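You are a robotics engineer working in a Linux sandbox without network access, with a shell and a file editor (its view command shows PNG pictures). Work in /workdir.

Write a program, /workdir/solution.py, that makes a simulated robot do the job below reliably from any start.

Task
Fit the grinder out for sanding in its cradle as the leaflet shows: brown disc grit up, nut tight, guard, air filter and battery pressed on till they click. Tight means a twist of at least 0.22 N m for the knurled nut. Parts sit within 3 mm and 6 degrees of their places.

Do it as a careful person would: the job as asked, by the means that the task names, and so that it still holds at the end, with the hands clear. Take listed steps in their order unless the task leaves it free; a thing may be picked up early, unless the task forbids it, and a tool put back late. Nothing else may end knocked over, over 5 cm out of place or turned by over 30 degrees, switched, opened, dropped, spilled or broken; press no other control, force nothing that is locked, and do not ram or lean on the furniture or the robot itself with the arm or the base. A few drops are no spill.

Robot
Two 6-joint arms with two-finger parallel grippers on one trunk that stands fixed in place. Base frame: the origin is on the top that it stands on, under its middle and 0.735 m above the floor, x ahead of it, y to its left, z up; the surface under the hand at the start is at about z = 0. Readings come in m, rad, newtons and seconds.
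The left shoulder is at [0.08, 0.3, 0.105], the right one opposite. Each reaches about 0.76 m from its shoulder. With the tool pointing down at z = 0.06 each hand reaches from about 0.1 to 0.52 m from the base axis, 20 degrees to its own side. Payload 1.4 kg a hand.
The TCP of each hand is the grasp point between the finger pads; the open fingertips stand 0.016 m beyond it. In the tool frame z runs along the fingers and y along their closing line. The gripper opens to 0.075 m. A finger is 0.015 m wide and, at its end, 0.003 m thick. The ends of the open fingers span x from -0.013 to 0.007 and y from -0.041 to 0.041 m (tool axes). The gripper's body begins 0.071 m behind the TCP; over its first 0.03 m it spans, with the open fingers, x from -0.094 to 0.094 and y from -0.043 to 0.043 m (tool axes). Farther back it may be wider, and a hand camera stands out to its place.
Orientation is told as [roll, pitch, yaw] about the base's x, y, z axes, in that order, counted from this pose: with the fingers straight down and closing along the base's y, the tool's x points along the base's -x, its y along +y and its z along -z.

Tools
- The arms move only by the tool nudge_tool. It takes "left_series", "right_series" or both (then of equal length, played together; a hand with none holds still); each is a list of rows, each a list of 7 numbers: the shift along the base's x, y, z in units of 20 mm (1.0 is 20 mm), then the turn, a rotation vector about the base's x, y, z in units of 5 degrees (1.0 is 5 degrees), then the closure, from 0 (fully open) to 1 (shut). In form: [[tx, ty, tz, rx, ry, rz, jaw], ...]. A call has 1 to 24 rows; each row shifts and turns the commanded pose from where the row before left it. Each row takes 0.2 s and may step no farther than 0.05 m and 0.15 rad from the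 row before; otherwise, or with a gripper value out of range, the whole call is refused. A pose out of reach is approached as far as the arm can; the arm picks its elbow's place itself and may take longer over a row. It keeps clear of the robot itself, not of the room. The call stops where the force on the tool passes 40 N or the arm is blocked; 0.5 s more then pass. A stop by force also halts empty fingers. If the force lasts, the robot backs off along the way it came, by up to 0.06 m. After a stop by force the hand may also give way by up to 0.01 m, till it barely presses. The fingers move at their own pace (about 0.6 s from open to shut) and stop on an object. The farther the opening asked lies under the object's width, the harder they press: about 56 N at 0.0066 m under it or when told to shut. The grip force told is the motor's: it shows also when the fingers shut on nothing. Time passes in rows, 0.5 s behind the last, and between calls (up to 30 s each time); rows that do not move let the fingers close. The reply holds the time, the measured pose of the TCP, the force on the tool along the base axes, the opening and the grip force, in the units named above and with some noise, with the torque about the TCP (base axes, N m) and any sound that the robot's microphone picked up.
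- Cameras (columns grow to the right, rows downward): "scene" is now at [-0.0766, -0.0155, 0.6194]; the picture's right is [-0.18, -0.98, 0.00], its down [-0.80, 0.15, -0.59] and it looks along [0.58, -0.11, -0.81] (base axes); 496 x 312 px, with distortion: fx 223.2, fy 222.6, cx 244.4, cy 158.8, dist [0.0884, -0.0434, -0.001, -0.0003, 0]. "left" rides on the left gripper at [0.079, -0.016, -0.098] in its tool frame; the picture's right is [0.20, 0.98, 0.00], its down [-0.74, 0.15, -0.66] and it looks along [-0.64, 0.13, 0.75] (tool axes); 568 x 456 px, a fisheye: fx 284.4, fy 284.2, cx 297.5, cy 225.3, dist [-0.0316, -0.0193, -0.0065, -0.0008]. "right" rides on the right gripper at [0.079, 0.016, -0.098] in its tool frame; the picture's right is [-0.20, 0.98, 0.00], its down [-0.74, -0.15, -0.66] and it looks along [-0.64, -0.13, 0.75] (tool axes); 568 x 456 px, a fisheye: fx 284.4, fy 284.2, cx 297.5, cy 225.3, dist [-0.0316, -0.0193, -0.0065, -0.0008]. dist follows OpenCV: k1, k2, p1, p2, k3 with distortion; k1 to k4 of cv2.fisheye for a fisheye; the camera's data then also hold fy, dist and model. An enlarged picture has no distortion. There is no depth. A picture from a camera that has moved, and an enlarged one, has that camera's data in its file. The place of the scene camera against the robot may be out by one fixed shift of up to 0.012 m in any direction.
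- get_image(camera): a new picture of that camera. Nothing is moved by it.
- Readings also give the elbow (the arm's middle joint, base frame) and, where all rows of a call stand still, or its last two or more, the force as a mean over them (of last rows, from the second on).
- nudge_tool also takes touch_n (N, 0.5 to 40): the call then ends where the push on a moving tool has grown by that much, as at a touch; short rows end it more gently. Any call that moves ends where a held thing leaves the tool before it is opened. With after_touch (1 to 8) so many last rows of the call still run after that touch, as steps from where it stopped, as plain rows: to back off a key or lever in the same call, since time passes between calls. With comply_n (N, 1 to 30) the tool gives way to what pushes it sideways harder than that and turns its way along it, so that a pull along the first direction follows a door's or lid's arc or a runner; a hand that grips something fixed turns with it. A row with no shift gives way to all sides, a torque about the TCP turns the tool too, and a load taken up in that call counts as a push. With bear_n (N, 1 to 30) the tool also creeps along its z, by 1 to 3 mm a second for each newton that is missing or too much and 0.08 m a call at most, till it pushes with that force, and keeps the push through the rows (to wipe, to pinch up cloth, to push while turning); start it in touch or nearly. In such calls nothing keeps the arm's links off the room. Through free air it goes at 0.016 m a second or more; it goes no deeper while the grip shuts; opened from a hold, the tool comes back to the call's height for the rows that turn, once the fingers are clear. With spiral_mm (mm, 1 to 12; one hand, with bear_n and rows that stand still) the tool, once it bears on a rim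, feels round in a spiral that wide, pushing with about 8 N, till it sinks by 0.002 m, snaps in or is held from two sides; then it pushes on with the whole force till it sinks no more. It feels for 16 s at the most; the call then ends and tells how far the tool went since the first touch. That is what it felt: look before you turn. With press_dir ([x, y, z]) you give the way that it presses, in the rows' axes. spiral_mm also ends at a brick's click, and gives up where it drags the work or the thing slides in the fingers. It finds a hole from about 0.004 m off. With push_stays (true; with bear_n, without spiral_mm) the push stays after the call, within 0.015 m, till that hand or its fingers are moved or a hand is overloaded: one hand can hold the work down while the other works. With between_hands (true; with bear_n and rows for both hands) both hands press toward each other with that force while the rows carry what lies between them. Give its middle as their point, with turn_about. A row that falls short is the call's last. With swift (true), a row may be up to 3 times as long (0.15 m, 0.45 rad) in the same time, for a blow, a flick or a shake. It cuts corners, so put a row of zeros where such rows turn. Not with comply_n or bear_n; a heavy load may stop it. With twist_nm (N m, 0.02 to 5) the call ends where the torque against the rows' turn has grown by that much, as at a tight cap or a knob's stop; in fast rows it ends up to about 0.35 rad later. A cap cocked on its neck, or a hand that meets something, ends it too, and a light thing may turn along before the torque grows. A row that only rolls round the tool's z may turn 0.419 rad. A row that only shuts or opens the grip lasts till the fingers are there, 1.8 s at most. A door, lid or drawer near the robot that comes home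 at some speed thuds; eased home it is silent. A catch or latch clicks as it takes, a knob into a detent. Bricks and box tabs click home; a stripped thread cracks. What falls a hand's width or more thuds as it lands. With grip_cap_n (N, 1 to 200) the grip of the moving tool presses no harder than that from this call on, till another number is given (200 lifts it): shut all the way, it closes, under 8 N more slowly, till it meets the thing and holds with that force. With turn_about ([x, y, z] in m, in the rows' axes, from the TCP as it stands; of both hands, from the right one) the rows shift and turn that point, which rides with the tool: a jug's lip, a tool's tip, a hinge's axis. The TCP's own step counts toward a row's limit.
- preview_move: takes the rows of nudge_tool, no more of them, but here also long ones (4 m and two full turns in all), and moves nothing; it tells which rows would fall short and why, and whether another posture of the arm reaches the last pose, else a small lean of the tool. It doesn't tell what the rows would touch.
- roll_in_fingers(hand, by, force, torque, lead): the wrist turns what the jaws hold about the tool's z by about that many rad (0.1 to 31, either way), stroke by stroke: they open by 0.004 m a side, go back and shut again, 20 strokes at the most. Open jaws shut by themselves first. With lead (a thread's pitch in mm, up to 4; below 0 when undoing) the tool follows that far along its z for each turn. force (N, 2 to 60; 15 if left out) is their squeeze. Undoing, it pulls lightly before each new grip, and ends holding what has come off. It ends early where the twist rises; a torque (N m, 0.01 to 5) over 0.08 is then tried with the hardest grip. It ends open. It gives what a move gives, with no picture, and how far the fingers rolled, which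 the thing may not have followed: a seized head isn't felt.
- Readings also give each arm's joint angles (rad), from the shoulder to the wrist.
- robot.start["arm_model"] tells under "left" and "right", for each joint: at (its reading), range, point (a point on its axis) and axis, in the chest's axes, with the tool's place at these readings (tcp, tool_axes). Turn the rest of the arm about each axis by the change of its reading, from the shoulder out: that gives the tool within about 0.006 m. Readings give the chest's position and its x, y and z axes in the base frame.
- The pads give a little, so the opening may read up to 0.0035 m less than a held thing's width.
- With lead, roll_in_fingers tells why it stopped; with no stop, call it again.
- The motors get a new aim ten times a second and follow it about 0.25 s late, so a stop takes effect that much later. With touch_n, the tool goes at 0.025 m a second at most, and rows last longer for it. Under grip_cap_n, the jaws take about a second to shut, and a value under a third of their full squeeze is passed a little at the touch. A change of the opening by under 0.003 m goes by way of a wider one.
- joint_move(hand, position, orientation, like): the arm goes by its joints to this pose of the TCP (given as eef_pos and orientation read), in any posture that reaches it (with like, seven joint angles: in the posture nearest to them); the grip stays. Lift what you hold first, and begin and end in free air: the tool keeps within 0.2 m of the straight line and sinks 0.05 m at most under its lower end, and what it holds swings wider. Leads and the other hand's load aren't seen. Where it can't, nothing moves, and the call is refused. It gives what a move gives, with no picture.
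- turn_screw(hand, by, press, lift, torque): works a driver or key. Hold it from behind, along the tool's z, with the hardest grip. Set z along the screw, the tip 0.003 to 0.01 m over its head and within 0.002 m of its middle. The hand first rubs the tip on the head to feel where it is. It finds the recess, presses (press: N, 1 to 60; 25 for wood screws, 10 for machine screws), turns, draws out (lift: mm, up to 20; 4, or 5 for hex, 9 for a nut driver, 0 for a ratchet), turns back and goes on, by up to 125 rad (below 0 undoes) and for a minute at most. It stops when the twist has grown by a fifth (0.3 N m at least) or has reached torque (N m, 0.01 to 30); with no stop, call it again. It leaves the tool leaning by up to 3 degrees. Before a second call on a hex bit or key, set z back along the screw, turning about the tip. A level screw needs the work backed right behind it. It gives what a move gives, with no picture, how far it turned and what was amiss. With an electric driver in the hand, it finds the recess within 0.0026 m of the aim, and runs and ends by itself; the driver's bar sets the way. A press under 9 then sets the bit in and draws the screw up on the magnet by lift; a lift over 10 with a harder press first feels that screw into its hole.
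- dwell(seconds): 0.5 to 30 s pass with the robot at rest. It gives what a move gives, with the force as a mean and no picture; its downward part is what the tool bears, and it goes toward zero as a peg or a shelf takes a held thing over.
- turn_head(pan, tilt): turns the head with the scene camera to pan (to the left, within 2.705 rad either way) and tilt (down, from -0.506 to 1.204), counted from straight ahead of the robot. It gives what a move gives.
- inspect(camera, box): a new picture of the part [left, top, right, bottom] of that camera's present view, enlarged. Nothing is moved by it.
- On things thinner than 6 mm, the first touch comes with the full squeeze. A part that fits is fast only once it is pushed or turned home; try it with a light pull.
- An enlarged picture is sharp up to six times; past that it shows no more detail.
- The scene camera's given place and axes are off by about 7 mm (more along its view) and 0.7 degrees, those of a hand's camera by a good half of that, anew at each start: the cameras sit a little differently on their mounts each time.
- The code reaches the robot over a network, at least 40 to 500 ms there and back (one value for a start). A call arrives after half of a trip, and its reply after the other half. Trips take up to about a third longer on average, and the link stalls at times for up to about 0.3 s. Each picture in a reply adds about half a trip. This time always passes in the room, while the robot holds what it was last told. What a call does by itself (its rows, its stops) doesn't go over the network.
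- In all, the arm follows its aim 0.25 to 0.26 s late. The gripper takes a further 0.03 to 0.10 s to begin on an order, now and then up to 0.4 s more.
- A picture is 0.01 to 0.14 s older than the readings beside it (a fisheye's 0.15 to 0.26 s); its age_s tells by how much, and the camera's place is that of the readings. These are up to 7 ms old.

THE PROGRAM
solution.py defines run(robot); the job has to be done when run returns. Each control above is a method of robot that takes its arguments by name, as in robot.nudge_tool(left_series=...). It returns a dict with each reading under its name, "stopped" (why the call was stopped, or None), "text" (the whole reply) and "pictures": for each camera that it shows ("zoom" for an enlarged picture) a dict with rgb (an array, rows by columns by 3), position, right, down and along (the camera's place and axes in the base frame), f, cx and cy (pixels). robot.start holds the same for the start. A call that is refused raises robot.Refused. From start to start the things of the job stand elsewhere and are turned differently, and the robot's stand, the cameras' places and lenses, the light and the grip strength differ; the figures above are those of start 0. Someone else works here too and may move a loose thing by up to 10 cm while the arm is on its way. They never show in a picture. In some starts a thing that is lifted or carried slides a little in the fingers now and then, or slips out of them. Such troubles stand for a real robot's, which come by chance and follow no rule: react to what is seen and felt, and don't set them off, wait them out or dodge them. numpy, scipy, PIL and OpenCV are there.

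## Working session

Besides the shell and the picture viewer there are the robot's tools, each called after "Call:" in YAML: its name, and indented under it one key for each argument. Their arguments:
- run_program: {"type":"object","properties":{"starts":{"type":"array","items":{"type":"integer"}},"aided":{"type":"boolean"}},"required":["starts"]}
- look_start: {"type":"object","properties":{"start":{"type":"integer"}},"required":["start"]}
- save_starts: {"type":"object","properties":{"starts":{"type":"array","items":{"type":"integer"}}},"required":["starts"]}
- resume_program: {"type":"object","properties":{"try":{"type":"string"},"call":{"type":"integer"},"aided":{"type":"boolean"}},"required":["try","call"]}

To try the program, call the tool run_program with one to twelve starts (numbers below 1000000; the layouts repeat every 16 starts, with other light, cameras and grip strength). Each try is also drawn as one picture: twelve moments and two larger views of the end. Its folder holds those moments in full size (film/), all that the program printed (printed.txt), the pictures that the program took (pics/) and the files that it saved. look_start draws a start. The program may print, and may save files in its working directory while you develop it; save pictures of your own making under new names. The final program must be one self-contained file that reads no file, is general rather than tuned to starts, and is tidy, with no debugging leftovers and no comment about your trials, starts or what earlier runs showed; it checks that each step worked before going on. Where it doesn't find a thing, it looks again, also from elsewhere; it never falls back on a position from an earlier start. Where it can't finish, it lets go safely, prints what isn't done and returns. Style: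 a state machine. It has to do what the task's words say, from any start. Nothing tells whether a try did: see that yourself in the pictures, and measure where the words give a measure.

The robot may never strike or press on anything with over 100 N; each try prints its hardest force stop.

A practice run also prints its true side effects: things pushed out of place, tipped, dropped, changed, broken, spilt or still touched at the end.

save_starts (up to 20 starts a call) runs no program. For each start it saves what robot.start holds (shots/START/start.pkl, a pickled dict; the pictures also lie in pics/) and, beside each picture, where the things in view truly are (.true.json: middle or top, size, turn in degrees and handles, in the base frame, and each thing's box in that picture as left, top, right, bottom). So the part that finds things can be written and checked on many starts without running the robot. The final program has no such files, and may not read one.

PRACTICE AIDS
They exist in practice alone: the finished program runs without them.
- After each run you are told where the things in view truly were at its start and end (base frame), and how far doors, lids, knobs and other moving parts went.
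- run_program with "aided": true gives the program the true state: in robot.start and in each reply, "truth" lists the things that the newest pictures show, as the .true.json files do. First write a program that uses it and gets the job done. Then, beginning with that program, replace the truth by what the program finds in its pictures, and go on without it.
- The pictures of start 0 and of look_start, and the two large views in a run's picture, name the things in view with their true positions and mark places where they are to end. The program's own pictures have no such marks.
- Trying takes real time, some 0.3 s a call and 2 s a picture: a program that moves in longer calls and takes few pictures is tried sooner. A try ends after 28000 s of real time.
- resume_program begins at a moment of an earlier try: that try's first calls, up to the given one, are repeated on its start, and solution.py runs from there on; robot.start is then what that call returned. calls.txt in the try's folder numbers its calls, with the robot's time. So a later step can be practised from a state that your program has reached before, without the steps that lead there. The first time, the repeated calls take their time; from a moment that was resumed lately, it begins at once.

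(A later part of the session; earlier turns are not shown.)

```bash
cd /workdir && cat src/80_parts.py
```

```text
# ---------------------------------------------------------------------------------------------------------------------
# The parts: how they can be held, where they belong, and the choice among the holds
# ---------------------------------------------------------------------------------------------------------------------

SPINDLE_TOP = 0.164
HOVER, LEAST_HOVER = 0.055, 0.028
TILTS = (-30, -15, 0, 10, 18, 25, 32, 39, 46)
DIPS = (0, 16, 24, 32, 40, 48)
ALONG_X, ALONG_Y = turn(2, np.pi / 2), np.eye(4)
GOOD_TAKE = 0.3
HOOK_DEPTH = 0.003
AMPLE_SPACE = 0.055
MEETING_ROOM = (0.2, -0.12, 0.14), (0.38, 0.12, 0.34)
NUT_GRIP_HEIGHT = 0.1595
STROKE_STEP, STROKE_STEPS = 5, 36


@dataclass
class Grip:
    """The tool's pose in a thing's frame as the jaws begin to close (tool) and once it is lifted (held).
    With a push, both fingertips are first brought down on the table."""
    tool: np.ndarray
    held: np.ndarray
    width: float
    opening: float
    cost: float
    on_rim: bool = False
    in_hole: bool = False
    push: float = 0.0

    def sinks(self, T):
        """Whether a fingertip would be in the table with the tool at pose T."""
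        return T[2] @ (0, 0, 0.016, 1) - np.abs(T[2, :2]) @ (0.0055, self.opening / 2 + 0.002) < -0.0015


def side_grip(at, heading, tilt, width, opening, cost=0.0):
    """Upright fingers whose lowest corners flank the point at; mm and degrees."""
    t = tilt * DEG
    behind, above = 1.5 + 0.13 * tilt, 16 * np.cos(t) + 5.5 * abs(np.sin(t))
    tool = shift(*np.array(at) * MM) @ turn(2, heading * DEG) @ shift(-behind * MM, 0, above * MM) @ pointing(0, t)
    return Grip(tool, tool, width * MM, opening * MM, cost + abs(tilt - 25) / 400)


def ring_grips(width):
    return [side_grip((0, 0, 0), 0, tilt, width, width + 16) for tilt in TILTS]


def hooks(top):
    """Shut fingers with a corner of their tips in a ring's hole."""
    grips = []
    for tilt, lean in product(range(-42, 55, 6), range(-20, 21, 10)):
        tool = shift(z=top * MM - HOOK_DEPTH) @ turn(2, 0.3 * lean * DEG) @ turn(0, lean * DEG) @ side_grip((0, 0, 0), 0, tilt, 0, 0).tool
        grips.append(Grip(tool, tool, 0, 0, 0.15 * (abs(tilt) < 18) + abs(lean) / 200, in_hole=True))
    return grips


def guard_grips(tilts, height):
    return [side_grip(57 * circle(1, at, at)[0] + height * EZ, at + across, tilt, 2, 24)
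            for at, across, tilt in product(range(-72, 73, 18), (-90, 90), tilts)]


def battery_grips():
    return ([side_grip((4, 0, 74), heading, tilt, 62.6, 75) for heading, tilt in product((0, 180), TILTS)]
            + [side_grip((5.5, 0, 83), heading, tilt, 44.1, 58, 0.1) for heading, tilt in product((-90, 90), TILTS)])


def rim_grips(height, thickness, dips=DIPS):
    """One finger over a disc's rim and one under it. Near the table the hand has to dip, and the disc dips with it."""
    grips = []
    for dip, slant, roll in product(dips, range(-60, 61, 15), (-90, 90)):
        pinch = shift(-0.042, 0, height * MM) @ turn(2, slant * DEG)
        tool, held = (pinch @ pointing(0, (90 - angle) * DEG, roll * DEG) @ shift(z=-0.009) for angle in (dip, 0))
        grips.append(Grip(tool, held, thickness * MM, (thickness + 16 + abs(dip) * 0.4) * MM, abs(dip) / 80, on_rim=True))
    return grips


def pinches(at, across, width, depths, rolls=(0, 180)):
    """Grips from all round a closing line, turned from the y axis by across; the tips reach one of the depths past it."""
    tools = [(shift(*np.array(at) * MM) @ across @ pointing(0, angle * DEG, roll * DEG) @ shift(0.002, 0, (depth - 16) * MM), depth)
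             for angle, roll, depth in product(range(0, 360, 15), rolls, depths)]
    return [Grip(tool, tool, width * MM, min((width + 16) * MM, FULL_GAP), (max(depths) - depth) / 100) for tool, depth in tools]


def hole_pinches(top, depth, push=0.0):
    """A corner of one finger in a disc's hole and the other finger at its rim, from either face."""
    grips = [replace(side_grip((0, 27.5, top - depth), 0, tilt, 45, 51, 0.25), in_hole=True, push=push) for tilt in (-32, 32, 39, 46)]
    return grips + turned_over(grips, top / 2)


def overturn(middle):
    return shift(z=2 * middle * MM) @ turn(0, np.pi)


def turned_over(grips, middle):
    return [replace(grip, tool=overturn(middle) @ grip.tool, held=overturn(middle) @ grip.held) for grip in grips]


@dataclass
class Part:
    """seat: its place on the grinder. entry, release: the heights there at which it first touches and is let go.
    By lead_in below its entry it can no longer sit on a rim.
    It is fitted with one of the grips; spare grips and hooks only serve to carry or drag it to a better place,
    and fallen grips to pick it up when it lies otherwise than upright."""
    title: str
    seat: tuple
    entry: float
    release: float
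    grips: list
    spare_grips: list = ()
    hooks: list = ()
    fallen_grips: list = ()
    clicks: bool = False
    lean: float = 0.0
    play: float = 0.005
    lead_in: float = 0.0033

    def at(self, height):
        return shift(*self.seat[:2], height)

    @property
    def clear(self):
        """The height from which on it can move sideways."""
        return self.entry if self.seat[0] else SPINDLE_TOP


PARTS = {
    "guard": Part("guard", (0, 0, 0.1049), 0.1217, 0.105, guard_grips(TILTS[2:], 32), guard_grips((-27, -19, -10), 41), clicks=True,
                  fallen_grips=[grip for at in (-72, 72) for grip in pinches(57 * circle(1, at, at)[0] + 36 * EZ, turn(2, (at + 90) * DEG), 2, [8])]
                  + pinches((0, 0, 7), ALONG_Y, 55.4, [4])),
    "flange": Part("steel flange", (0, 0, 0.1258), SPINDLE_TOP, 0.128, ring_grips(38), hooks=hooks(7.6),
                   fallen_grips=pinches((0, 0, 3.8), ALONG_Y, 38, (0, 3, 6), [0])),
    "pad": Part("backing pad", (0, 0, 0.1338), SPINDLE_TOP, 0.135, rim_grips(14, 7.5),
                fallen_grips=rim_grips(14, 7.5, -np.array(DIPS[1:])) + turned_over(ring_grips(36), 2.3) + hole_pinches(18, 4.5)[:4]),
    "disc": Part("brown disc", (0, 0, 0.1519), SPINDLE_TOP, 0.158, rim_grips(0.5, 1), lean=7 * DEG,
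                 fallen_grips=rim_grips(0.5, 1, -np.array(DIPS[1:])) + hole_pinches(1, 1, push=9)),
    "nut": Part("knurled nut", (0, 0, 0.153), SPINDLE_TOP, 0.1605, ring_grips(40), hooks=hooks(14) + turned_over(hooks(14), 7), play=0.002,
                fallen_grips=pinches((0, 0, 7), ALONG_Y, 40, (1, 4, 7), [0])),
    "filter": Part("air filter", (0.152, 0, 0.0583), 0.0987, 0.059, [side_grip((0, 0, 25), 0, t, 56.8, 75) for t in TILTS],
                   [side_grip((0, 0, 34), 90, t, 41.8, 60, 0.1) for t in TILTS], clicks=True,
                   fallen_grips=pinches((0, 0, 10), ALONG_Y, 56.8, [4]) + pinches((0, 26.5, 18), ALONG_X, 41.8, [6])),
    "battery": Part("battery", (0.2404, 0, 0.028), 0.105, 0.029, battery_grips(), clicks=True, lead_in=0.011,
                    fallen_grips=pinches((5, 0, 38), ALONG_Y, 62.6, [10]) + pinches((1.2, 0, 38), ALONG_X, 52.5, [10])),
}


@dataclass
class Take:
    """A hand's way to a thing: the grip, with the thing's frame spun by one of its symmetries, and the way in."""
    side: str
    grip: Grip
    spin: np.ndarray
    way: np.ndarray
    score: float
    direct: bool
    ease: float = 0.0
    slide: np.ndarray = None
    hover: float = HOVER

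    def tool(self, T, back=0.0):
        return T @ self.spin @ shift(*-back * self.way) @ self.grip.tool

    def is_like(self, take):
        return take.side == self.side and norm(to_twist(inverse(take.tool(np.eye(4))) @ self.tool(np.eye(4)))[3:]) < 20 * DEG

    def way_in(self, T):
        return [self.tool(T, back * self.hover) for back in (0, 0.25, 0.55, 1)]

    def way_on(self, T):
        return [] if self.slide is None else [self.slid(T, k) for k in range(1, len(self.slide))]

    def slid(self, T, k):
        """The tool at a step of a drag; each step is a twist about the hole."""
        hole = shift(*T[:2, 3], HOOK_DEPTH)
        return hole @ from_twist(self.slide[k]) @ inverse(hole) @ self.tool(T)


def spins_of(name):
    count = KINDS[name].symmetry or 24
    return turn(2, np.arange(count) * 2 * np.pi / count)


def raised(heights):
    return np.array([shift(z=height) for height in heights])


def freed(width):
    return min(width + 0.005, FULL_GAP)


def room_at(points, obstacles):
    return np.min([shape.distance(carry(inverse(T), points), 1.0) for shape, T in obstacles], 0)


class Chooser:
    def __init__(self, world):
        self.world, self.planner, self.random = world, Planner(world), np.random.default_rng(0)

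    def without(self, name):
        """A chooser for the time when no hand holds this part."""
        twin = self.world.copy()
        twin.forget(name)
        return Chooser(twin)

    @staticmethod
    def stretch(side, T):
        """An arm that reaches far is a less exact one."""
        return max(0.0, norm(T[:2, 3] - base_of(side)[:2]) - 0.42)

    def put_ease(self, name, side, held, width, places, heights):
        """For each of the places, how easily this hold lowers the part through the heights and lets go at the first."""
        poses = raised(heights) @ places[:, None] @ held
        tools = np.concatenate([poses[:, :1], poses, poses[:, :1] @ shift(z=-0.03)], 1)
        gaps = [freed(width), *[width] * len(heights), freed(width)]
        return self.planner.ease(side, tools, gaps, self.planner.obstacles((name,)))

    def seat_ease(self, name, side, held, width):
        """The same for each spin of the part on its seat."""
        part = PARTS[name]
        places = self.world.pose("grinder") @ part.at(0) @ spins_of(name) @ turn(1, part.lean)
        return self.put_ease(name, side, held, width, places, (part.release, (part.release + part.clear) / 2, part.clear + 0.008))

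    def seating_grips(self, name, fallen=False):
        """The sides and grips with which the part can be fitted, and how easily."""
        grips = [*PARTS[name].grips, *(grip for grip in PARTS[name].fallen_grips if grip.on_rim and fallen)]
        holds, alone = {grip.held.tobytes(): grip for grip in grips}, self.without(name)
        ease = {(side, key): alone.seat_ease(name, side, grip.held, grip.width).max()
                for side in SIDES for key, grip in holds.items()}
        options = [(side, grip, ease[side, grip.held.tobytes()]) for side in SIDES for grip in grips]
        return [option for option in options if option[2] > 0.05]

    def take_ease(self, name, T, takes):
        """How easily one hand goes through each of these takes of the part at pose T."""
        obstacles = self.planner.obstacles((name,)) + [(KINDS[name].shape, T)] * (not takes[0].grip.in_hole)
        tools = np.array([take.way_in(T) + take.way_on(T) for take in takes])
        return self.planner.ease(takes[0].side, tools, [[take.grip.opening] for take in takes], obstacles)

    def takes(self, name, T, options, direct, hover=HOVER):
        """The ways to take the part from pose T with these sides and grips, the best first."""
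        takes = []
        for side, in_hole in product(SIDES, (False, True)):
            some = [Take(side, grip, spin, way, score, direct, hover=hover)
                    for hand, grip, score in options if (hand, grip.in_hole) == (side, in_hole)
                    for spin in spins_of(name) if (tool := T @ spin @ grip.tool)[2, 2] < 0.5 and not grip.sinks(tool)
                    for way in (grip.tool[:3, 2], -(T @ spin)[2, :3])[:1 if grip.on_rim else 2]]
            for take, ease in zip(some, self.take_ease(name, T, some) if some else ()):
                if ease > 0:
                    score = min(ease, take.score) + 0.1 * (ease + take.score) - take.grip.cost - self.stretch(side, T)
                    takes.append(replace(take, score=score, ease=ease))
        return sorted(takes, key=lambda take: -take.score)

    def drags(self, name):
        """Ways to draw a ring along the table to where there is more room. They grow step by step, and the best go on."""
        T, obstacles, random = self.world.pose(name), self.planner.obstacles((name,)), self.random
        column = T[:3, 3] + np.outer((0.005, 0.04, 0.065, 0.09), EZ)
        least, drags = min(room_at(column, obstacles)[0], 0.023) - 0.002, []
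        hooked = self.takes(name, T, [(side, hook, 1) for side in SIDES for hook in PARTS[name].hooks], False)
        front = [replace(take, slide=np.zeros((2, 6))) for take in hooked[:60]]
        while front and len(front[0].slide) < 22:
            grown, cells, odds = [], {}, np.exp([4 * take.score for take in front])
            for take in random.choice(front, 400, p=odds / odds.sum()):
                step = take.slide[-1] - take.slide[-2] + random.normal(0, (0.003, 0.003, 0, 0.02, 0.02, 0.025))
                step = np.r_[0.009 * unit(step[:3]), 0.8 * step[3:]]
                grown.append(replace(take, slide=np.vstack([take.slide, take.slide[-1] + step])))
            for side in SIDES:
                some = [take for take in grown if take.side == side]
                if not some:
                    continue
                ends, tools = np.array([take.slide[-1] for take in some]), np.array([take.slid(T, -1) for take in some])
                rooms, eases = room_at(column + ends[:, None, :3], obstacles), self.planner.ease(side, tools[:, None], 0, obstacles)
                for take, end, room, ease in zip(some, ends, rooms, eases):
                    if ease > 0 and room[0] > least and norm(end[3:]) < 0.45:
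                        take.score, take.ease = min(take.score, ease - take.grip.cost) - 0.02 * (1 - ease), min(take.ease, ease)
                        cells.setdefault((side, *(end[:2] // 0.015)), []).append((take.score + 0.3 * ease, take))
                        if room.min() > 0.8 * AMPLE_SPACE:
                            cost = max(0, 1 - room.min() / AMPLE_SPACE) + norm(end[:2]) + norm(end[3:]) / 5
                            drags.append(replace(take, score=take.score + 0.1 * (ease - 1) - cost))
            front = [take for cell in cells.values() for _, take in sorted(cell, key=lambda pair: -pair[0])[:3]]
        return sorted(drags, key=lambda take: -take.score)

    def useful_drags(self, name, grips):
        """The best drags to places at which one of these grips fits. The ring trails the fingers by about a step."""
        T, options, ends, drags = self.world.pose(name), [(side, grip, 0.6) for side in SIDES for grip in grips], {}, []
        for take in self.drags(name):
            cell = tuple(take.slide[-2, :2] // 0.012)
            if cell not in ends and len(ends) < (30 if drags[11:] else 150):
                ends[cell] = max((end.score for end in self.takes(name, shift(*take.slide[-2, :3]) @ T, options, False)), default=0)
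            if ends.get(cell, 0) > 0.15 and take.slide[3:].size:
                drags.append(replace(take, score=take.score - max(0, 0.45 - ends[cell])))
        return sorted(drags, key=lambda take: -take.score)[:12]

    def best_takes(self, name, may_shift, tried):
        """Ways that lead straight to the seat; where those are poor, ways to move the part to a better place first.
        What is like a way that was tried before ranks lower."""
        part, T = PARTS[name], self.world.pose(name)
        fallen = lean_of(T) > 3 * DEG or abs(T[2, 3] - KINDS[name].level) > 0.004
        takes = self.takes(name, T, self.seating_grips(name, fallen), True)

        def wanting():
            return not takes or ((may_shift or fallen) and max(take.score for take in takes) < GOOD_TAKE)

        grips = (*part.grips, *part.spare_grips, *(part.fallen_grips if fallen else ()))
        if wanting():
            takes += self.takes(name, T, [(side, grip, 0.6) for side in SIDES for grip in grips], False)
        if wanting() and part.hooks and carry(T, KINDS[name].shape.skin)[:, 2].max() < 0.016:
            takes += self.useful_drags(name, grips)
        if all(take.ease < 0.1 for take in takes) or tried[2:]:
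            grips = (*part.grips, *part.spare_grips, *part.fallen_grips)
            takes += self.takes(name, T, [(side, grip, 0.15) for side in SIDES for grip in grips], False, LEAST_HOVER)
        takes = [replace(take, score=take.score + 0.1 * take.direct - 0.12 * sum(map(take.is_like, tried))) for take in takes]
        return sorted(takes, key=lambda take: -take.score)

    def meetings(self, name, side):
        """Postures in which this hand can offer the part to the other, each with that hand's take; the best first."""
        world, part, taker, up = self.world, PARTS[name], other(side), shift(z=1.0)
        hold, seating = inverse(world.value[name]), {id(grip): ease for hand, grip, ease in self.seating_grips(name) if hand == taker}
        takes = []
        for grip in (grip for grip in (*part.grips, *part.spare_grips) if np.allclose(grip.tool, grip.held)):
            some = [Take(taker, grip, spin, grip.tool[:3, 2], 0, id(grip) in seating) for spin in spins_of(name)]
            hand, tools = hand_balls(taker, round(grip.opening / MM)), np.array([take.way_in(up) for take in some])
            gaps = self.planner.distance(carry(tools, hand[:, :3]), hand[:, 3], [(world.shape(side), up @ hold)], True).min(1)
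            takes += [replace(take, score=min(gap / AMPLE_CLEARANCE, 1) + 0.7 * take.direct + seating.get(id(grip), 0) - grip.cost)
                      for take, gap in zip(some, gaps) if gap > 0.3 * AMPLE_CLEARANCE]
        takes = sorted(takes, key=lambda take: -take.score - self.random.normal(0, 0.1))[:120]
        places = np.tile(np.eye(4), (30000, 1, 1))
        places[:, :3, :3] = Rotation.from_quat(self.random.normal(size=(len(places), 4))).as_matrix()
        places[:, :3, 3] = self.random.uniform(*MEETING_ROOM, (len(places), 3))
        rooms = joint_room(joint_angles(side, places[:, None] @ hold @ raised((0, -HOVER)))).min(1)
        places, rooms, options = places[rooms > 0.22], rooms[rooms > 0.22], []
        clear = self.planner.clearance(side, joint_angles(side, places @ hold), world.gap[side], self.planner.obstacles(), self.planner.load(side))
        places, rooms = places[clear >= ROUTE_CLEARANCE], rooms[clear >= ROUTE_CLEARANCE]
        for take in takes:
            room = np.minimum(rooms, joint_room(joint_angles(taker, places[:, None] @ take.way_in(np.eye(4))[::3])).min(1))
            scores = take.score + 4 * np.minimum(room, 0.35) - 3 * places[:, 2, 3]
            options += [(scores[k], places[k], take) for k in np.argsort(-scores)[:3] if room[k] > 0.15]
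        for _, T, take in sorted(options, key=lambda option: -option[0])[:80]:
            twin, joints = world.copy(), joint_angles(side, T @ hold)
            twin.joints[side] = joints - world.joint_error(side)
            take = replace(take, ease=Chooser(twin).take_ease(name, T, [take])[0])
            if take.ease > 0.25:
                yield joints, take

    def free_spots(self, name):
        """A few spots of the table with room for the part, the handiest first."""
        spots = np.array(lattice(np.arange(0.14, 0.46, 0.04), np.arange(-0.4, 0.25, 0.04), [0.02]))
        room = room_at(spots, self.planner.obstacles((name,))) - norm(KINDS[name].shape.skin[:, :2], axis=1).max()
        appeal = np.minimum(room, 0.09) - 0.15 * norm(spots[:, :2] - (0.26, -0.12), axis=1)
        spots, appeal = spots[room > 0.02], appeal[room > 0.02]
        for _ in range(min(5, len(spots))):
            spot = spots[appeal.argmax()]
            appeal -= 0.05 * (norm(spots - spot, axis=1) < 0.09)
            yield spot[:2]

    def stroke(self):
        """The side, the grip and the falling angles about the spindle that give the nut its longest easy turn."""
        angles, obstacles, options = -np.arange(0, 720, STROKE_STEP) * DEG, self.planner.obstacles(("nut",)), []
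        places = self.world.pose("grinder") @ turn(2, angles[:len(angles) // 2, None]) @ raised((NUT_GRIP_HEIGHT, SPINDLE_TOP))
        for side, grip in product(SIDES, PARTS["nut"].grips):
            easy = np.tile(self.planner.ease(side, places @ grip.tool, grip.opening, obstacles) > 0.2, 2)
            for run in np.split(np.arange(len(easy)), np.flatnonzero(~easy)):
                run = run[1:STROKE_STEPS]
                options.append((len(run) / STROKE_STEPS - 4 * grip.cost - 2 * self.stretch(side, places[0, 0]), side, grip, run))
        options = [option for option in options if len(option[3]) > 8]
        if not options:
            raise Setback("there is no room to turn the nut")
        _, side, grip, run = max(options, key=lambda option: option[0])
        return side, grip, angles[run]

    def resting_place(self, name, side, held, width):
        """A free place on the table to which this hold can bring the part, and from which it is easy to fit."""
        options, best = sorted(self.seating_grips(name), key=lambda option: option[1].cost - option[2])[:24], (-9, None)
        for spot in self.free_spots(name):
            places = shift(*spot) @ turn(2, np.arange(0, 360, 20) * DEG)
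            eases = self.put_ease(name, side, held, width, places, (0, 0.025, HOVER))
            for k in np.argsort(-eases)[:len(places) if KINDS[name].symmetry else 1]:
                if eases[k] > max(best[0], 0):
                    takes = self.without(name).takes(name, places[k], options, True)
                    best = max(best, (min(eases[k], takes[0].score if takes else -1), places[k]), key=lambda pair: pair[0])
            if best[0] > 0.7:
                break
        return best[1]
```

```bash
cd /workdir && sed -n 1,340p src/90_job.py
```

```text
# ---------------------------------------------------------------------------------------------------------------------
# The job
# ---------------------------------------------------------------------------------------------------------------------

# How far a thing may have been shifted since it was last seen, from the least on.
AT_REST = (spread((0.1, 0.1, 0.01), (0.01, 0.01, 0.1)), spread((6, 6, 0.1), (0.1, 0.1, 6)))
IN_CRADLE = (spread(0.05, 0.03), spread((3, 1, 0.7), (1.5, 0.3, 0.5)))
IN_FINGERS = (spread((0.1, 0.03, 0.1), (0.05, 0.2, 0.05)), spread((4, 0.5, 4), (2, 8, 2)))
ON_SEAT = (spread((0.5, 0.5, 2), 1.5), spread((2, 2, 7), 5))

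AROUND = np.array(lattice((-0.03, 0, 0.03), (-0.03, 0, 0.03), (0.01, 0.04)))

MOST_SETBACKS, MOST_SHIFTS, MOST_LOOKS = 12, 9, 8
DRAG_PUSH, MOST_PUSH, PULL = 3, 20, 0.015
LIGHT_GRIP, FULL_GRIP, EMPTY_GAP = 10, 200, 0.0006
NUT_PITCH, MOST_NUT_TURNS = 0.0014, 9
JOINTS_TWIST, SEATED_TWIST, TIGHT_TWIST = 0.2, 0.25, 0.45


class Job:
    """A state machine: each state is a method that returns the next one."""

    def __init__(self, robot):
        self.world = World()
        self.arms, self.eyes = Arms(robot, self.world), Eyes(robot, self.world)
        self.planner, self.chooser = Planner(self.world), Chooser(self.world)
        self.to_do, self.unsure = list(PARTS), ["right", "left"]
        self.side, self.takes, self.tried, self.spin = "left", {}, [], np.eye(4)
        self.handled = False
        self.shifts = self.setbacks = self.attempts = 0
        self.stroke, self.turns, self.caught, self.free_twists = None, 0, False, [JOINTS_TWIST]

    def run(self):
        state = self.survey
        while state:
            try:
                state = state()
            except (Setback, self.arms.robot.Refused) as setback:
                state = self.recover(setback)

    def recover(self, setback):
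        print(f"Setback: {setback}.")
        self.setbacks += 1
        return self.take_stock if self.setbacks <= MOST_SETBACKS else self.give_up

    @property
    def name(self):
        return self.to_do[0]

    @property
    def part(self):
        return PARTS[self.name]

    @property
    def take(self):
        return self.takes[self.side]

    @property
    def holder(self):
        """What the part moves with: a hand, the grinder, or nothing."""
        return self.world.parent[self.name] if self.name in self.world.shapes else None

    # Getting about and looking

    def try_travel(self, side, goal, opening=None, thorough=False):
        """Takes an arm to these joint angles, once the other is out of its way; tells whether there was a clear way."""
        if side != self.side and self.holder != self.side:
            self.park()
        self.side = side
        self.arms.renew_aim(side)
        gap = self.world.gap[side] if opening is None else opening
        path = self.planner.route(side, goal, gap, thorough)
        if path is None:
            return False
        legs = self.planner.legs(side, path, gap)
        for leg, pace, jaws in zip(legs, (STEADY, BRISK, STEADY), (None, opening, opening)):
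            if len(leg) and self.arms.follow(side, leg, pace, jaws):
                raise Setback("the arm was stopped on its way")
        return True

    def travel(self, side, goal, opening=None):
        if not self.try_travel(side, goal, opening, thorough=True):
            raise Setback("no clear way was found")

    def park(self):
        if np.abs(self.world.true_joints(self.side) - PARK).max() > 0.15:
            self.travel(self.side, PARK)

    def draw_back(self, wider=(0,)):
        """Opens the hand and draws it back, by the opening and the way that leave the most room."""
        world, side = self.world, self.side
        here, obstacles = world.pose(side), self.planner.obstacles()
        ways = [np.array([near_as_can(side, shift(*unit(share * EZ - here[:3, 2]) * k) @ here) for k in (0.008, 0.016, 0.027, 0.04)])
                for share in ((0, 0.5, 2, 100) if abs(here[2, 1]) < 0.5 else (0,))]
        way, opening = max(product(ways, np.minimum(world.gap[side] + np.array(wider), FULL_GAP)), key=lambda pair: (
            self.planner.clearance(side, *pair, obstacles, close=True).clip(max=AMPLE_CLEARANCE).mean()))
        if any(wider):
            self.arms.jaws(side, opening)
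        self.arms.follow(side, way, SLOW, free=False)

    def let_go(self):
        self.draw_back((0.005, 0.009, 0.014))

    def look_from_near(self, points, sides=SIDES, former=None):
        """Brings a hand's camera to a new place that shows the most of these points; tells whether there is one."""
        views = self.eyes.viewpoints(self.planner, points, sides, former)
        return any(self.try_travel(side, joints, FULL_GAP) for side, joints in views[:6])

    def look_about(self, picture):
        """Learns from all the standing things that a picture shows; tells whether they fit it."""
        names = [name for name in ("grinder", "cradle", *list(KINDS)[1:])
                 if name in self.world.shapes and not self.world.parent[name]
                 and self.eyes.share_in_view(picture.camera, self.eyes.points_of(name), (name,)) > 0.25]
        return bool(names) and self.world.observe_all(picture, names)

    def calibrate(self, side):
        """A hand's look at the grinder tells the errors of that arm's joints."""
        points = self.eyes.points_of("grinder")
        return any(self.look_from_near(points[points[:, 2] > 0.09], [side]) and self.look_about(self.eyes.whole(side)) for _ in range(3))

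    def hunt(self, names):
        """Looks at the unseen parts of the table, by the scene camera and then by hand, till these things are found."""
        def missing():
            return [name for name in names if name not in self.world.shapes]

        self.park()
        picture = self.eyes.scene_survey(self.eyes.unseen)
        if picture:
            self.eyes.search(picture, missing())
        if "grinder" in self.world.shapes:
            self.unsure = [side for side in self.unsure if not self.calibrate(side)]
        middle = self.world.pose("grinder")[:3, 3] if "grinder" in self.world.shapes else TABLE[WORK_AREA].mean(0)
        for reach in (0.2, 0.3, 1, 1, 1, 1):
            if missing() and self.look_from_near(TABLE[self.eyes.unseen & (norm(TABLE - middle, axis=2) < reach)] + 0.005 * EZ):
                picture = self.eyes.whole(self.side)
                self.look_about(picture)
                self.eyes.search(picture, missing())
        return not missing()

    def seek_fallen(self):
        """Looks for the part in whatever way it may lie, till a guess from one picture is borne out by another."""
        eyes, name, guesses, blots, aimed_at = self.eyes, self.name, [], [], np.full(3, np.inf)
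        self.park()
        picture = eyes.scene_survey(WORK_AREA)
        for _ in range(MOST_LOOKS):
            colours = picture and eyes.colours_of(picture)
            if colours:
                if eyes.confirm(picture, colours, name, guesses + eyes.on_stand(name)):
                    return True
                guesses = eyes.guesses(picture, colours, name) + [guess for guess in guesses if norm(guess.middle - aimed_at) > 0.08]
                eyes.mark_seen(picture)
                blots += eyes.blots(picture, colours, KINDS[name].shape)[:2] * (picture.camera == "scene")
            while guesses and not self.look_from_near(guesses[0].points, former=guesses[0].eye):
                guesses = [guess for guess in guesses if norm(guess.middle - guesses[0].middle) > 0.03]
            if not (guesses or self.look_from_near(TABLE[eyes.unseen] + 0.005 * EZ) or (blots and self.look_from_near(blots.pop(0) + AROUND))):
                break
            aimed_at = guesses[0].middle if guesses else aimed_at
            picture = eyes.whole(self.side)
            self.look_about(picture)
        return False

    def share_shown(self, take):
        """How much of the part the hand's camera will show on the way in."""
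        joints = near_as_can(take.side, take.tool(self.world.pose(self.name), LEAST_HOVER))
        return self.eyes.as_if(take.side, joints).share_in_view(take.side, self.eyes.points_of(self.name), (self.name, take.side))

    def look_at_rest(self, picture, needed):
        if self.holder in SIDES:
            if not self.is_seen_in_hand(picture):
                raise Setback(f"the {self.part.title} is not in the other hand")
            return
        if self.name == "nut" and self.handled and self.flip_nut(picture):
            self.world.rest_if_flat("nut")
            raise Setback("the nut lies the other way up")
        upright = adjoint(pose(0 * EZ, self.world.pose(self.name)[:3, :3].T))
        fit = self.world.track(picture, self.name, [upright @ upset @ upright.T for upset in AT_REST], needed)
        if fit.count and fit.quality < needed:
            self.eyes.refute(self.name)
            raise Setback(f"the {self.part.title} is no longer where it was")
        least = max(0.6 * self.take.ease - 0.02 - 0.1 * self.setbacks, 0.001)
        if self.chooser.take_ease(self.name, self.world.pose(self.name), [self.take]) < least:
            raise Setback(f"the {self.part.title} has less room than it seemed")

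    # The part in the hand

    def is_gripped(self):
        width = self.take.grip.width
        return self.world.gap[self.side] > max(width - 0.006, 0.6 * width - 0.001)

    def is_seen_in_hand(self, picture, upsets=IN_FINGERS):
        """Where the part is hidden, the fingers' opening has to vouch for it."""
        rates = adjoint(inverse(self.world.value[self.name]))
        fit = self.world.track(picture, self.name, [rates @ upset @ rates.T for upset in upsets])
        return fit.quality >= FAIR_FIT or (not fit.count and not KINDS[self.name].level)

    def best_of(self, picture, values, upset):
        """Of these other places that the part may have against its holder, the one that fits best, and how well."""
        qualities = []
        for value in values:
            twin = self.world.copy()
            twin.value[self.name] = value
            qualities.append(twin.track(picture, self.name, [upset]).quality)
        return values[np.argmax(qualities)], max(qualities)

    def flip_nut(self, picture):
        """The nut looks much the same either way up, unless it is seen from very near. Tells whether it was mistaken."""
        (_, before), (flipped, after) = (self.best_of(picture, [self.world.value["nut"] @ flip], spread(2, 5)) for flip in (np.eye(4), overturn(7)))
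        if after < max(before + 0.1, FAIR_FIT):
            return False
        self.world.put("nut", flipped, spread(2, 5), self.holder)
        return True

    def has_swung(self, picture):
        """Tells whether the part is seen to have swung far about the line between the fingertips."""
        swings = shift(z=0.01) @ turn(1, np.arange(-48, 49, 12) * DEG) @ shift(z=-0.01) @ self.world.value[self.name]
        hold, quality = self.best_of(picture, swings, spread(4, 4))
        if quality > GOOD_FIT:
            self.world.value[self.name] = hold
        return quality > GOOD_FIT and self.is_seen_in_hand(picture)

    def is_held(self):
        if not self.is_gripped():
            return False
        picture = self.eyes.close_up(self.side, self.eyes.points_of(self.name))
        if self.name == "nut" and self.flip_nut(picture):
            self.takes[self.side] = replace(self.take, direct=True)
        return self.is_seen_in_hand(picture) or self.has_swung(picture)

    def check_hold(self):
        if not self.is_held():
            raise Setback(f"the {self.part.title} is not in the hand")

    def points_at_seat(self):
        around = np.array(lattice((-0.03, 0.03), (-0.03, 0.03), (0.09, 0.13)))
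        return np.vstack([self.eyes.points_of(self.name), carry(self.world.pose("grinder") @ self.part.at(0), around)])

    def look_at_grinder(self, camera):
        """Returns a picture of the seat. If the grinder does not fit a hand's picture, that arm's errors are sought anew."""
        picture = self.eyes.close_up(camera, self.points_at_seat())
        fit = self.world.track(picture, "grinder", IN_CRADLE)
        if camera in SIDES and fit.count > 100 and fit.quality < FAIR_FIT:
            self.world.loosen(camera + " offset", np.diag(JOINT_OFFSET ** 2) / 4)
            if not self.look_about(self.eyes.whole(camera)):
                raise Setback("the grinder is not where it seemed")
        return picture

    def look_at_seat(self, *cameras):
        """Measures the held part against the grinder. A hand sees its disc edge-on, so the scene camera has the say."""
        seen, flat = False, KINDS[self.name].level
        for camera in ((self.side, "scene") if flat else cameras) if self.is_gripped() else ():
            picture = self.look_at_grinder(camera)
            seen |= self.is_seen_in_hand(picture, IN_FINGERS[:1] if flat and camera in SIDES else IN_FINGERS)
        if not seen:
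            raise Setback(f"the {self.part.title} is not in the hand")

    def tool_over_seat(self, height):
        place = self.world.pose("grinder") @ self.part.at(height) @ self.spin @ turn(1, self.part.lean)
        return place @ inverse(self.world.value[self.name])

    def on_grinder(self):
        return self.world.relative(self.name, "grinder")[0]

    def off_seat(self):
        """The part's place against its seat, in the grinder's axes."""
        return self.on_grinder()[:3, 3] - self.part.seat

    def height(self):
        return self.on_grinder()[2, 3]

    def lower(self, height, enough):
        """Lowers the part to a height, and circles there till it has got under enough; tells whether it has."""
        for radius in (0, 0.002, 0.0035):
            goal = self.tool_over_seat(height)
            circling = [shift(*radius * way) @ goal for way in (*circle(12), 0 * EZ) if radius]
            way = [*self.arms.straight(self.side, self.world.pose(self.side), goal), *(joint_angles(self.side, T) for T in circling)]
            self.arms.follow(self.side, way, SLOW, free=False)
            self.look_at_seat(self.side, "scene")
            if self.height() < enough and norm(self.off_seat()[:2]) < self.part.play:
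                return True
        return False

    def is_on_seat(self, camera, height):
        """Looks whether the part that was let go lies level at this height of its seat."""
        world, name = self.world, self.name
        world.put(name, self.part.at(height) @ self.spin, spread(0.3, 0.5), "grinder")
        if world.track(self.look_at_grinder(camera), name, ON_SEAT).quality < FAIR_FIT:
            return None
        off = inverse(self.part.at(height) @ self.spin) @ self.on_grinder()
        return norm(off[:3, 3]) < 0.003 and lean_of(off) < 6 * DEG

    def check_seat(self, height):
        self.world.value[self.name] = self.part.at(height) @ self.spin
        self.park()
        sits = self.is_on_seat("scene", height)
        if not sits and self.look_from_near(self.eyes.points_of(self.name)):
            sits = self.is_on_seat(self.side, height)
        if sits is None:
            self.eyes.lose(self.name)
        if not sits:
            raise Setback(f"the {self.part.title} does not sit in its place")

    # The nut on the spindle

    def tools_at_nut(self, above=0.0):
        return self.world.pose("grinder") @ shift(z=NUT_GRIP_HEIGHT + above) @ self.stroke

    def is_threaded(self):
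        """Looks whether the nut stands straight on the spindle, and as high as its turns should have left it."""
        height = max(self.part.release - NUT_PITCH * self.turns, self.part.seat[2])
        if self.is_on_seat(self.side, height) is None:
            self.eyes.lose("nut")
            raise Setback("the nut is not on the spindle")
        straight = lean_of(self.on_grinder()) < 2.5 * DEG and norm(self.off_seat()[:2]) < 0.0012
        return self.caught or (straight and self.height() > height - 0.004)

    def pinch_nut(self):
        self.arms.jaws(self.side, 0.0)
        if not self.is_gripped():
            raise Setback("the nut is not between the fingers")

    def turn_hand(self, tools, pace=SWINGING, **options):
        return self.arms.follow(self.side, joint_angles(self.side, tools), pace, **options)

    def twist(self):
        """The reading of the twist about the spindle; it includes the joints' friction."""
        lever = self.world.pose(self.side)[:3, 3] - self.world.pose("nut")[:3, 3]
        return self.arms.reply[self.side + "_wrist_torque"][2] + np.cross(lever, self.arms.reply[self.side + "_force"])[2]

    def swing_back(self, step=-1):
        self.arms.jaws(self.side, self.take.grip.opening)
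        if self.turn_hand(self.tools_at_nut()[step::-1]):
            raise Setback("the hand was stopped at the nut")

    # The states

    def survey(self):
        for side in SIDES:
            self.eyes.mount_hand_camera(side, self.arms.reply)
        self.eyes.mount_scene_camera()
        for side in SIDES:
```

```bash
cd /workdir && sed -n 340,660p src/90_job.py
```

```text
        for side in SIDES:
            self.arms.follow(side, [np.r_[self.world.joints[side][0], PARK[1:]], PARK])
        self.hunt(KINDS)
        return self.look_ahead

    def look_ahead(self):
        """A flange that has to be dragged clear is dragged at once, before the guard narrows the room."""
        takes = {"grinder", "flange"} <= set(self.world.shapes) and self.chooser.best_takes("flange", True, [])
        if takes and takes[0].slide is not None:
            self.to_do.insert(0, "flange")
        return self.find

    def find(self):
        """A part that has been handled or has left its stand may lie anyhow, or even on its seat; others stand upright."""
        for name in ("grinder", self.name):
            unseen, fallen = self.eyes.unseen.copy(), name == self.name and (self.handled or self.eyes.on_stand(name))
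            if name in self.world.shapes or (not fallen and self.hunt([name])):
                continue
            self.eyes.unseen = unseen
            if name != self.name or not self.seek_fallen():
                self.eyes.unseen = WORK_AREA.copy()
                raise Setback(f"the {name} was not found")
        off, top = self.off_seat(), self.part.release - self.part.seat[2] if self.name == "nut" else 0
        if norm(off[:2]) > 0.003 or off[2] > top + 0.003 or lean_of(self.on_grinder()) > 8 * DEG or (self.part.clicks and not self.arms.clicks):
            return self.approach
        self.world.attach(self.name, "grinder")
        return self.reach_nut if self.name == "nut" else self.verify

    def approach(self):
        world, name = self.world, self.name
        takes = self.chooser.best_takes(name, self.shifts < 2 and not KINDS[name].level, self.tried)
        takes = [take for take in takes if take.direct or self.shifts < MOST_SHIFTS][:16]
        for take in sorted(takes, key=lambda take: -take.score - 0.6 * min(self.share_shown(take), 0.4)):
            lookout = near_as_can(take.side, shift(z=0.02) @ take.tool(world.pose(name), HOVER))
            if self.try_travel(take.side, lookout, take.grip.opening):
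                self.takes[take.side] = take
                break
        else:
            self.eyes.lose(name)
            raise Setback(f"the {self.part.title} cannot be gripped where it lies")
        picture = self.eyes.whole(self.side)
        self.look_about(picture)
        self.look_at_rest(picture, GOOD_FIT)
        return self.go_on if name in self.to_do[1:] and (self.take.slide is None or self.shifts > 3) else self.close_in

    def close_in(self):
        world, name, side, take = self.world, self.name, self.side, self.take
        self.tried.append(take)
        past = 0 if take.grip.on_rim or self.holder in SIDES else -0.003
        way = [take.tool(world.pose(name), back) for back in (0.05, LEAST_HOVER)]
        self.arms.follow(side, [near_as_can(side, way[0]), joint_angles(side, way[1])], STEADY)
        self.look_at_rest(self.eyes.close_up(side, self.eyes.points_of(name)), FAIR_FIT)
        way = np.array([take.tool(world.pose(name), back) for back in (0.026, 0.018, 0.009, past)])
        self.arms.home_in(side, way[0], way[1, :3, 3] - way[0, :3, 3])
        if self.arms.follow(side, joint_angles(side, way[1:]), SLOW, free=False):
            raise Setback("the hand was stopped on its way in")
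        return self.grasp if take.slide is None else self.drag

    def drag(self):
        world, name, take = self.world, self.name, self.take
        self.shifts, self.tried = self.shifts + 1, []
        way = joint_angles(self.side, np.array(take.way_on(world.pose(name))))
        self.arms.follow(self.side, way, SLOW, free=False, push=DRAG_PUSH)
        world.value[name] = shift(*take.slide[-1, :3]) @ world.value[name]
        world.loosen(name, spread((4, 4, 0), 0))
        self.arms.glide(self.side, shift(z=0.01) @ world.pose(self.side), SLOW, free=False)
        self.draw_back()
        return self.approach

    def grasp(self):
        world, arms, name, side, held = self.world, self.arms, self.name, self.side, self.take.grip.held
        giver, self.handled = self.holder in SIDES and self.holder, True
        if self.take.grip.on_rim and not giver:
            arms.jaws(side, 0.0, grip_cap_n=LIGHT_GRIP)
            arms.glide(side, shift(z=0.03) @ world.pose(side), SLOW, free=False)
        if self.take.grip.push:
            arms.bear(side, arms.aim[side], world.pose(side)[:3, 3], np.linspace(0, self.take.grip.push, 5))
        arms.jaws(side, 0.0, grip_cap_n=FULL_GRIP)
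        if not self.is_gripped():
            if not giver:
                self.eyes.lose(name)
            raise Setback(f"the fingers missed the {self.part.title}")
        world.put(name, inverse(held), adjoint(held) @ spread((3, 0.7, 3), (1.5, 4, 1.5)) @ adjoint(held).T, side)
        self.attempts = arms.clicks = 0
        return self.withdraw if giver else self.lift

    def hand_over(self):
        """The other hand takes the part over in the air, by a grip that suits it better."""
        for joints, take in islice(self.chooser.meetings(self.name, self.side), 12 * (self.shifts <= MOST_SHIFTS)):
            if self.try_travel(other(take.side), joints, thorough=True):
                self.check_hold()
                if self.try_travel(take.side, near_as_can(take.side, take.tool(self.world.pose(self.name), HOVER)), take.grip.opening):
                    self.takes[take.side] = take
                    self.look_at_rest(self.eyes.whole(take.side), FAIR_FIT)
                    return self.close_in
        self.side = self.holder
        return self.put_down

    def withdraw(self):
        """The hand that gave the part lets go of it."""
        self.side = other(self.holder)
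        self.let_go()
        self.park()
        self.side = self.holder
        self.check_hold()
        return self.carry if self.take.direct else self.set_aside

    def put_down(self):
        """Lays the part on a free spot of the table in whatever way it is held."""
        world, name, side = self.world, self.name, self.side
        points = np.vstack([self.planner.load(side), hand_balls(side, round(world.gap[side] / MM))[:, :3]])
        for spot, tilt in product(self.chooser.free_spots(name), (20, 40)):
            tool = pointing(np.arctan2(*(spot - base_of(side)[:2])[::-1]), tilt * DEG)
            tool = shift(*spot - (tool @ world.value[name])[:2, 3], -carry(tool, points)[:, 2].min()) @ tool
            if self.try_travel(side, joint_angles(side, shift(z=0.04) @ tool), thorough=True):
                self.arms.glide(side, tool, SLOW, free=False)
                self.eyes.lose(name)
                self.let_go()
                return self.find if self.setbacks <= MOST_SETBACKS else self.give_up
        raise Setback(f"there is no room to put the {self.part.title} down")

    def lift(self):
        world, side = self.world, self.side
        here = world.pose(side)
        ways = [np.array([near_as_can(side, shift(*way * k) @ here) for k in (0.02, 0.035, HOVER)]) for way in (EZ, -here[:3, 2])]
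        obstacles, load = self.planner.obstacles(), self.planner.load(side)
        way = max(ways, key=lambda Q: min(0.01, self.planner.clearance(side, Q, world.gap[side], obstacles, load).min()))
        self.arms.follow(side, way, STEADY)
        self.check_hold()
        return self.carry if self.take.direct else self.set_aside

    def set_aside(self):
        world, name, side = self.world, self.name, self.side
        self.shifts, self.tried = self.shifts + 1, []
        place = None if KINDS[name].level else self.chooser.resting_place(name, side, inverse(world.value[name]), world.gap[side])
        if place is None:
            return self.hand_over if self.setbacks <= MOST_SETBACKS else self.put_down
        self.travel(side, joint_angles(side, shift(z=0.03) @ place @ inverse(world.value[name])))
        self.check_hold()
        self.arms.glide(side, shift(z=-0.003) @ place @ inverse(world.value[name]), SLOW, free=False)
        world.attach(name, None)
        self.let_go()
        world.loosen(name, spread(2, 2))
        world.rest(name, place)
        self.arms.follow(side, [near_as_can(side, shift(z=0.02) @ world.pose(side))], STEADY)
        return self.approach if self.setbacks <= MOST_SETBACKS else self.give_up

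    def carry(self):
        world, name, side, part = self.world, self.name, self.side, self.part
        self.attempts += 1
        eases = self.chooser.seat_ease(name, side, inverse(world.value[name]), world.gap[side])
        if eases.max() <= 0 or self.attempts > 3:
            return self.set_aside
        self.spin = spins_of(name)[np.argmax(eases + 0.1 * (np.roll(eases, 1) + np.roll(eases, -1)))]
        self.travel(side, near_as_can(side, self.tool_over_seat(part.clear + 0.025)))
        self.look_at_seat("scene", side)
        return self.align

    def align(self):
        side, height = self.side, self.part.entry + 0.005
        self.arms.glide(side, self.tool_over_seat(height + 0.009), SLOW)
        self.look_at_seat(side, "scene")
        for _ in range(4):
            self.arms.settle(side, self.tool_over_seat(height))
            arrived = norm(self.off_seat()[:2]) < 0.8 * MM
            self.look_at_seat(side)
            if arrived and norm(self.off_seat()[:2]) < 3 * MM:
                break
        return self.insert

    def insert(self):
        part = self.part
        inside = part.entry - part.lead_in
        if not self.lower(max(inside - 0.0067, part.release - 0.002), max(inside, part.release + 0.002)):
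            if self.height() > inside + 0.0028 or norm(self.off_seat()[:2]) > 0.0015:
                raise Setback(f"the {part.title} does not go on")
        if self.height() > part.release + 0.003 and not self.lower(part.release, part.release + 0.006):
            raise Setback(f"the {part.title} jams")
        return self.press if part.clicks and not self.arms.clicks else self.release

    def press(self):
        """Pushes ever harder till the part clicks. If none is heard, a light pull tells whether it is fast."""
        arms, side = self.arms, self.side
        aim, force = arms.aim[side], 0
        point = (self.world.pose(side)[:3, 3] + 2 * self.world.pose(self.name)[:3, 3]) / 3
        while not arms.clicks and force < MOST_PUSH:
            arms.bear(side, aim, point, force + np.array([1, 2, 3, 3]))
            force += 3
        arms.bear(side, aim, point, np.linspace(force, 0, 5))
        if not arms.clicks:
            seated = self.world.pose(side)
            arms.glide(side, shift(z=PULL) @ seated, SLOW, free=False)
            self.look_at_seat(side, "scene")
            if self.off_seat()[2] > PULL / 3:
                raise Setback(f"the {self.part.title} did not click")
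            arms.glide(side, seated, SLOW, free=False)
        return self.release

    def release(self):
        self.world.attach(self.name, "grinder")
        self.let_go()
        return self.reach_nut if self.name == "nut" else self.verify

    def reach_nut(self):
        side, grip, angles = self.chooser.stroke()
        self.takes[side], self.stroke = Take(side, grip, np.eye(4), -EZ, 1, True), turn(2, angles) @ grip.tool
        self.travel(side, near_as_can(side, self.tools_at_nut(0.03)[0]), grip.opening)
        for above in (0.03, 0.012):
            self.arms.follow(side, [near_as_can(side, self.tools_at_nut(above)[0])], SLOW)
            threaded = self.is_threaded()
        self.arms.home_in(side, self.tools_at_nut()[0])
        return self.try_nut if not threaded else self.tighten if self.height() < self.part.seat[2] + 0.003 else self.screw

    def try_nut(self):
        """A light pull tells whether the nut has caught the thread. If it comes off, it is set on anew."""
        world, side = self.world, self.side
        self.pinch_nut()
        here, height = world.pose(side), self.height()
        world.attach("nut", side)
        world.loosen("nut", spread(1.5, 3))
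        self.arms.glide(side, shift(z=SPINDLE_TOP + 0.008 - height) @ here, SLOW, free=False)
        self.look_at_seat(side, "scene")
        if self.height() > height + 0.005:
            self.turns = 0
            raise Setback("the nut has not caught the thread")
        self.arms.glide(side, here, SLOW, free=False)
        self.caught = True
        return self.release

    def screw(self):
        """One stroke; once the joints' friction is taken up, a growing twist cuts it short."""
        self.pinch_nut()
        self.turn_hand(self.tools_at_nut()[:2], free=False)
        if self.turn_hand(self.tools_at_nut()[2:], free=False, twist_nm=SEATED_TWIST):
            self.let_go()
            return self.reach_nut
        self.free_twists.append(self.twist())
        self.swing_back()
        turned = (len(self.stroke) - 1) * STROKE_STEP / 360
        self.turns += turned
        self.world.value["nut"] = self.part.at(max(self.height() - NUT_PITCH * turned, self.part.seat[2]))
        if self.turns > MOST_NUT_TURNS:
            self.turns, self.caught = 0, False
            raise Setback("the nut does not run down")
        return self.screw if self.turns > 1 or self.is_threaded() else self.try_nut

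    def tighten(self):
        """Step by step, till the twist has grown well past what is asked."""
        self.pinch_nut()
        for step, tool in enumerate(self.tools_at_nut()[1:]):
            if self.turn_hand(tool[None], SLOW, free=False):
                raise Setback("the fingers slipped off the nut")
            twist = self.twist() - np.median(self.free_twists)
            if twist > TIGHT_TWIST:
                self.let_go()
                return self.verify
            if step > 3 and twist < TIGHT_TWIST / 3:
                break
        self.swing_back(step)
        return self.screw

    def verify(self):
        self.check_seat(self.part.seat[2])
        shapes, seat = self.world.shapes, self.part.at(self.part.seat[2]) @ turn(2, yaw_of(self.on_grinder()))
        shapes["grinder"] = shapes["grinder"].with_part(shapes.pop(self.name), seat)
        return self.go_on

    def go_on(self):
        self.to_do.pop(0)
        self.shifts, self.setbacks, self.tried, self.handled = 0, 0, [], False
        return self.find if self.to_do else self.finish

    def take_stock(self):
        """After a setback: finds out whether the hand still has the part, and gets it clear."""
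        if self.holder == other(self.side):
            self.let_go()
            self.park()
            self.side = self.holder
        world, side = self.world, self.side
        if self.holder == side:
            if self.part.clicks and self.arms.clicks and norm(self.off_seat()) < 0.01:
                return self.release
            rise = self.part.clear + 0.02 - self.height() if norm(self.off_seat()[:2]) < 0.02 else 0.02
            self.arms.follow(side, [near_as_can(side, shift(z=z) @ world.pose(side)) for z in np.linspace(0, max(rise, 0.01), 6)[1:]], STEADY)
            if self.is_held():
                return self.carry if self.take.direct else self.set_aside
            if world.gap[side] > EMPTY_GAP:
                return self.put_down
            self.eyes.lose(self.name)
        if self.planner.clearance(side, world.true_joints(side)[None], world.gap[side], self.planner.obstacles()) < ROUTE_CLEARANCE:
            self.let_go()
        return self.reach_nut if self.name == "nut" and self.holder == "grinder" else self.find

    def finish(self):
        self.park()
        print("The grinder is fitted out for sanding.")

    def give_up(self):
        """Puts down what the hand holds, draws the arm back and tells what is left."""
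        if self.holder in SIDES and self.setbacks == MOST_SETBACKS + 1 and self.is_gripped():
            self.setbacks += 1
            return self.set_aside
        with suppress(Setback):
            if self.holder not in SIDES:
                self.let_go()
            self.park()
        print("Not done: " + ", ".join(part.title for name, part in PARTS.items() if name in self.to_do) + ".")


def run(robot):
    Job(robot).run()
```

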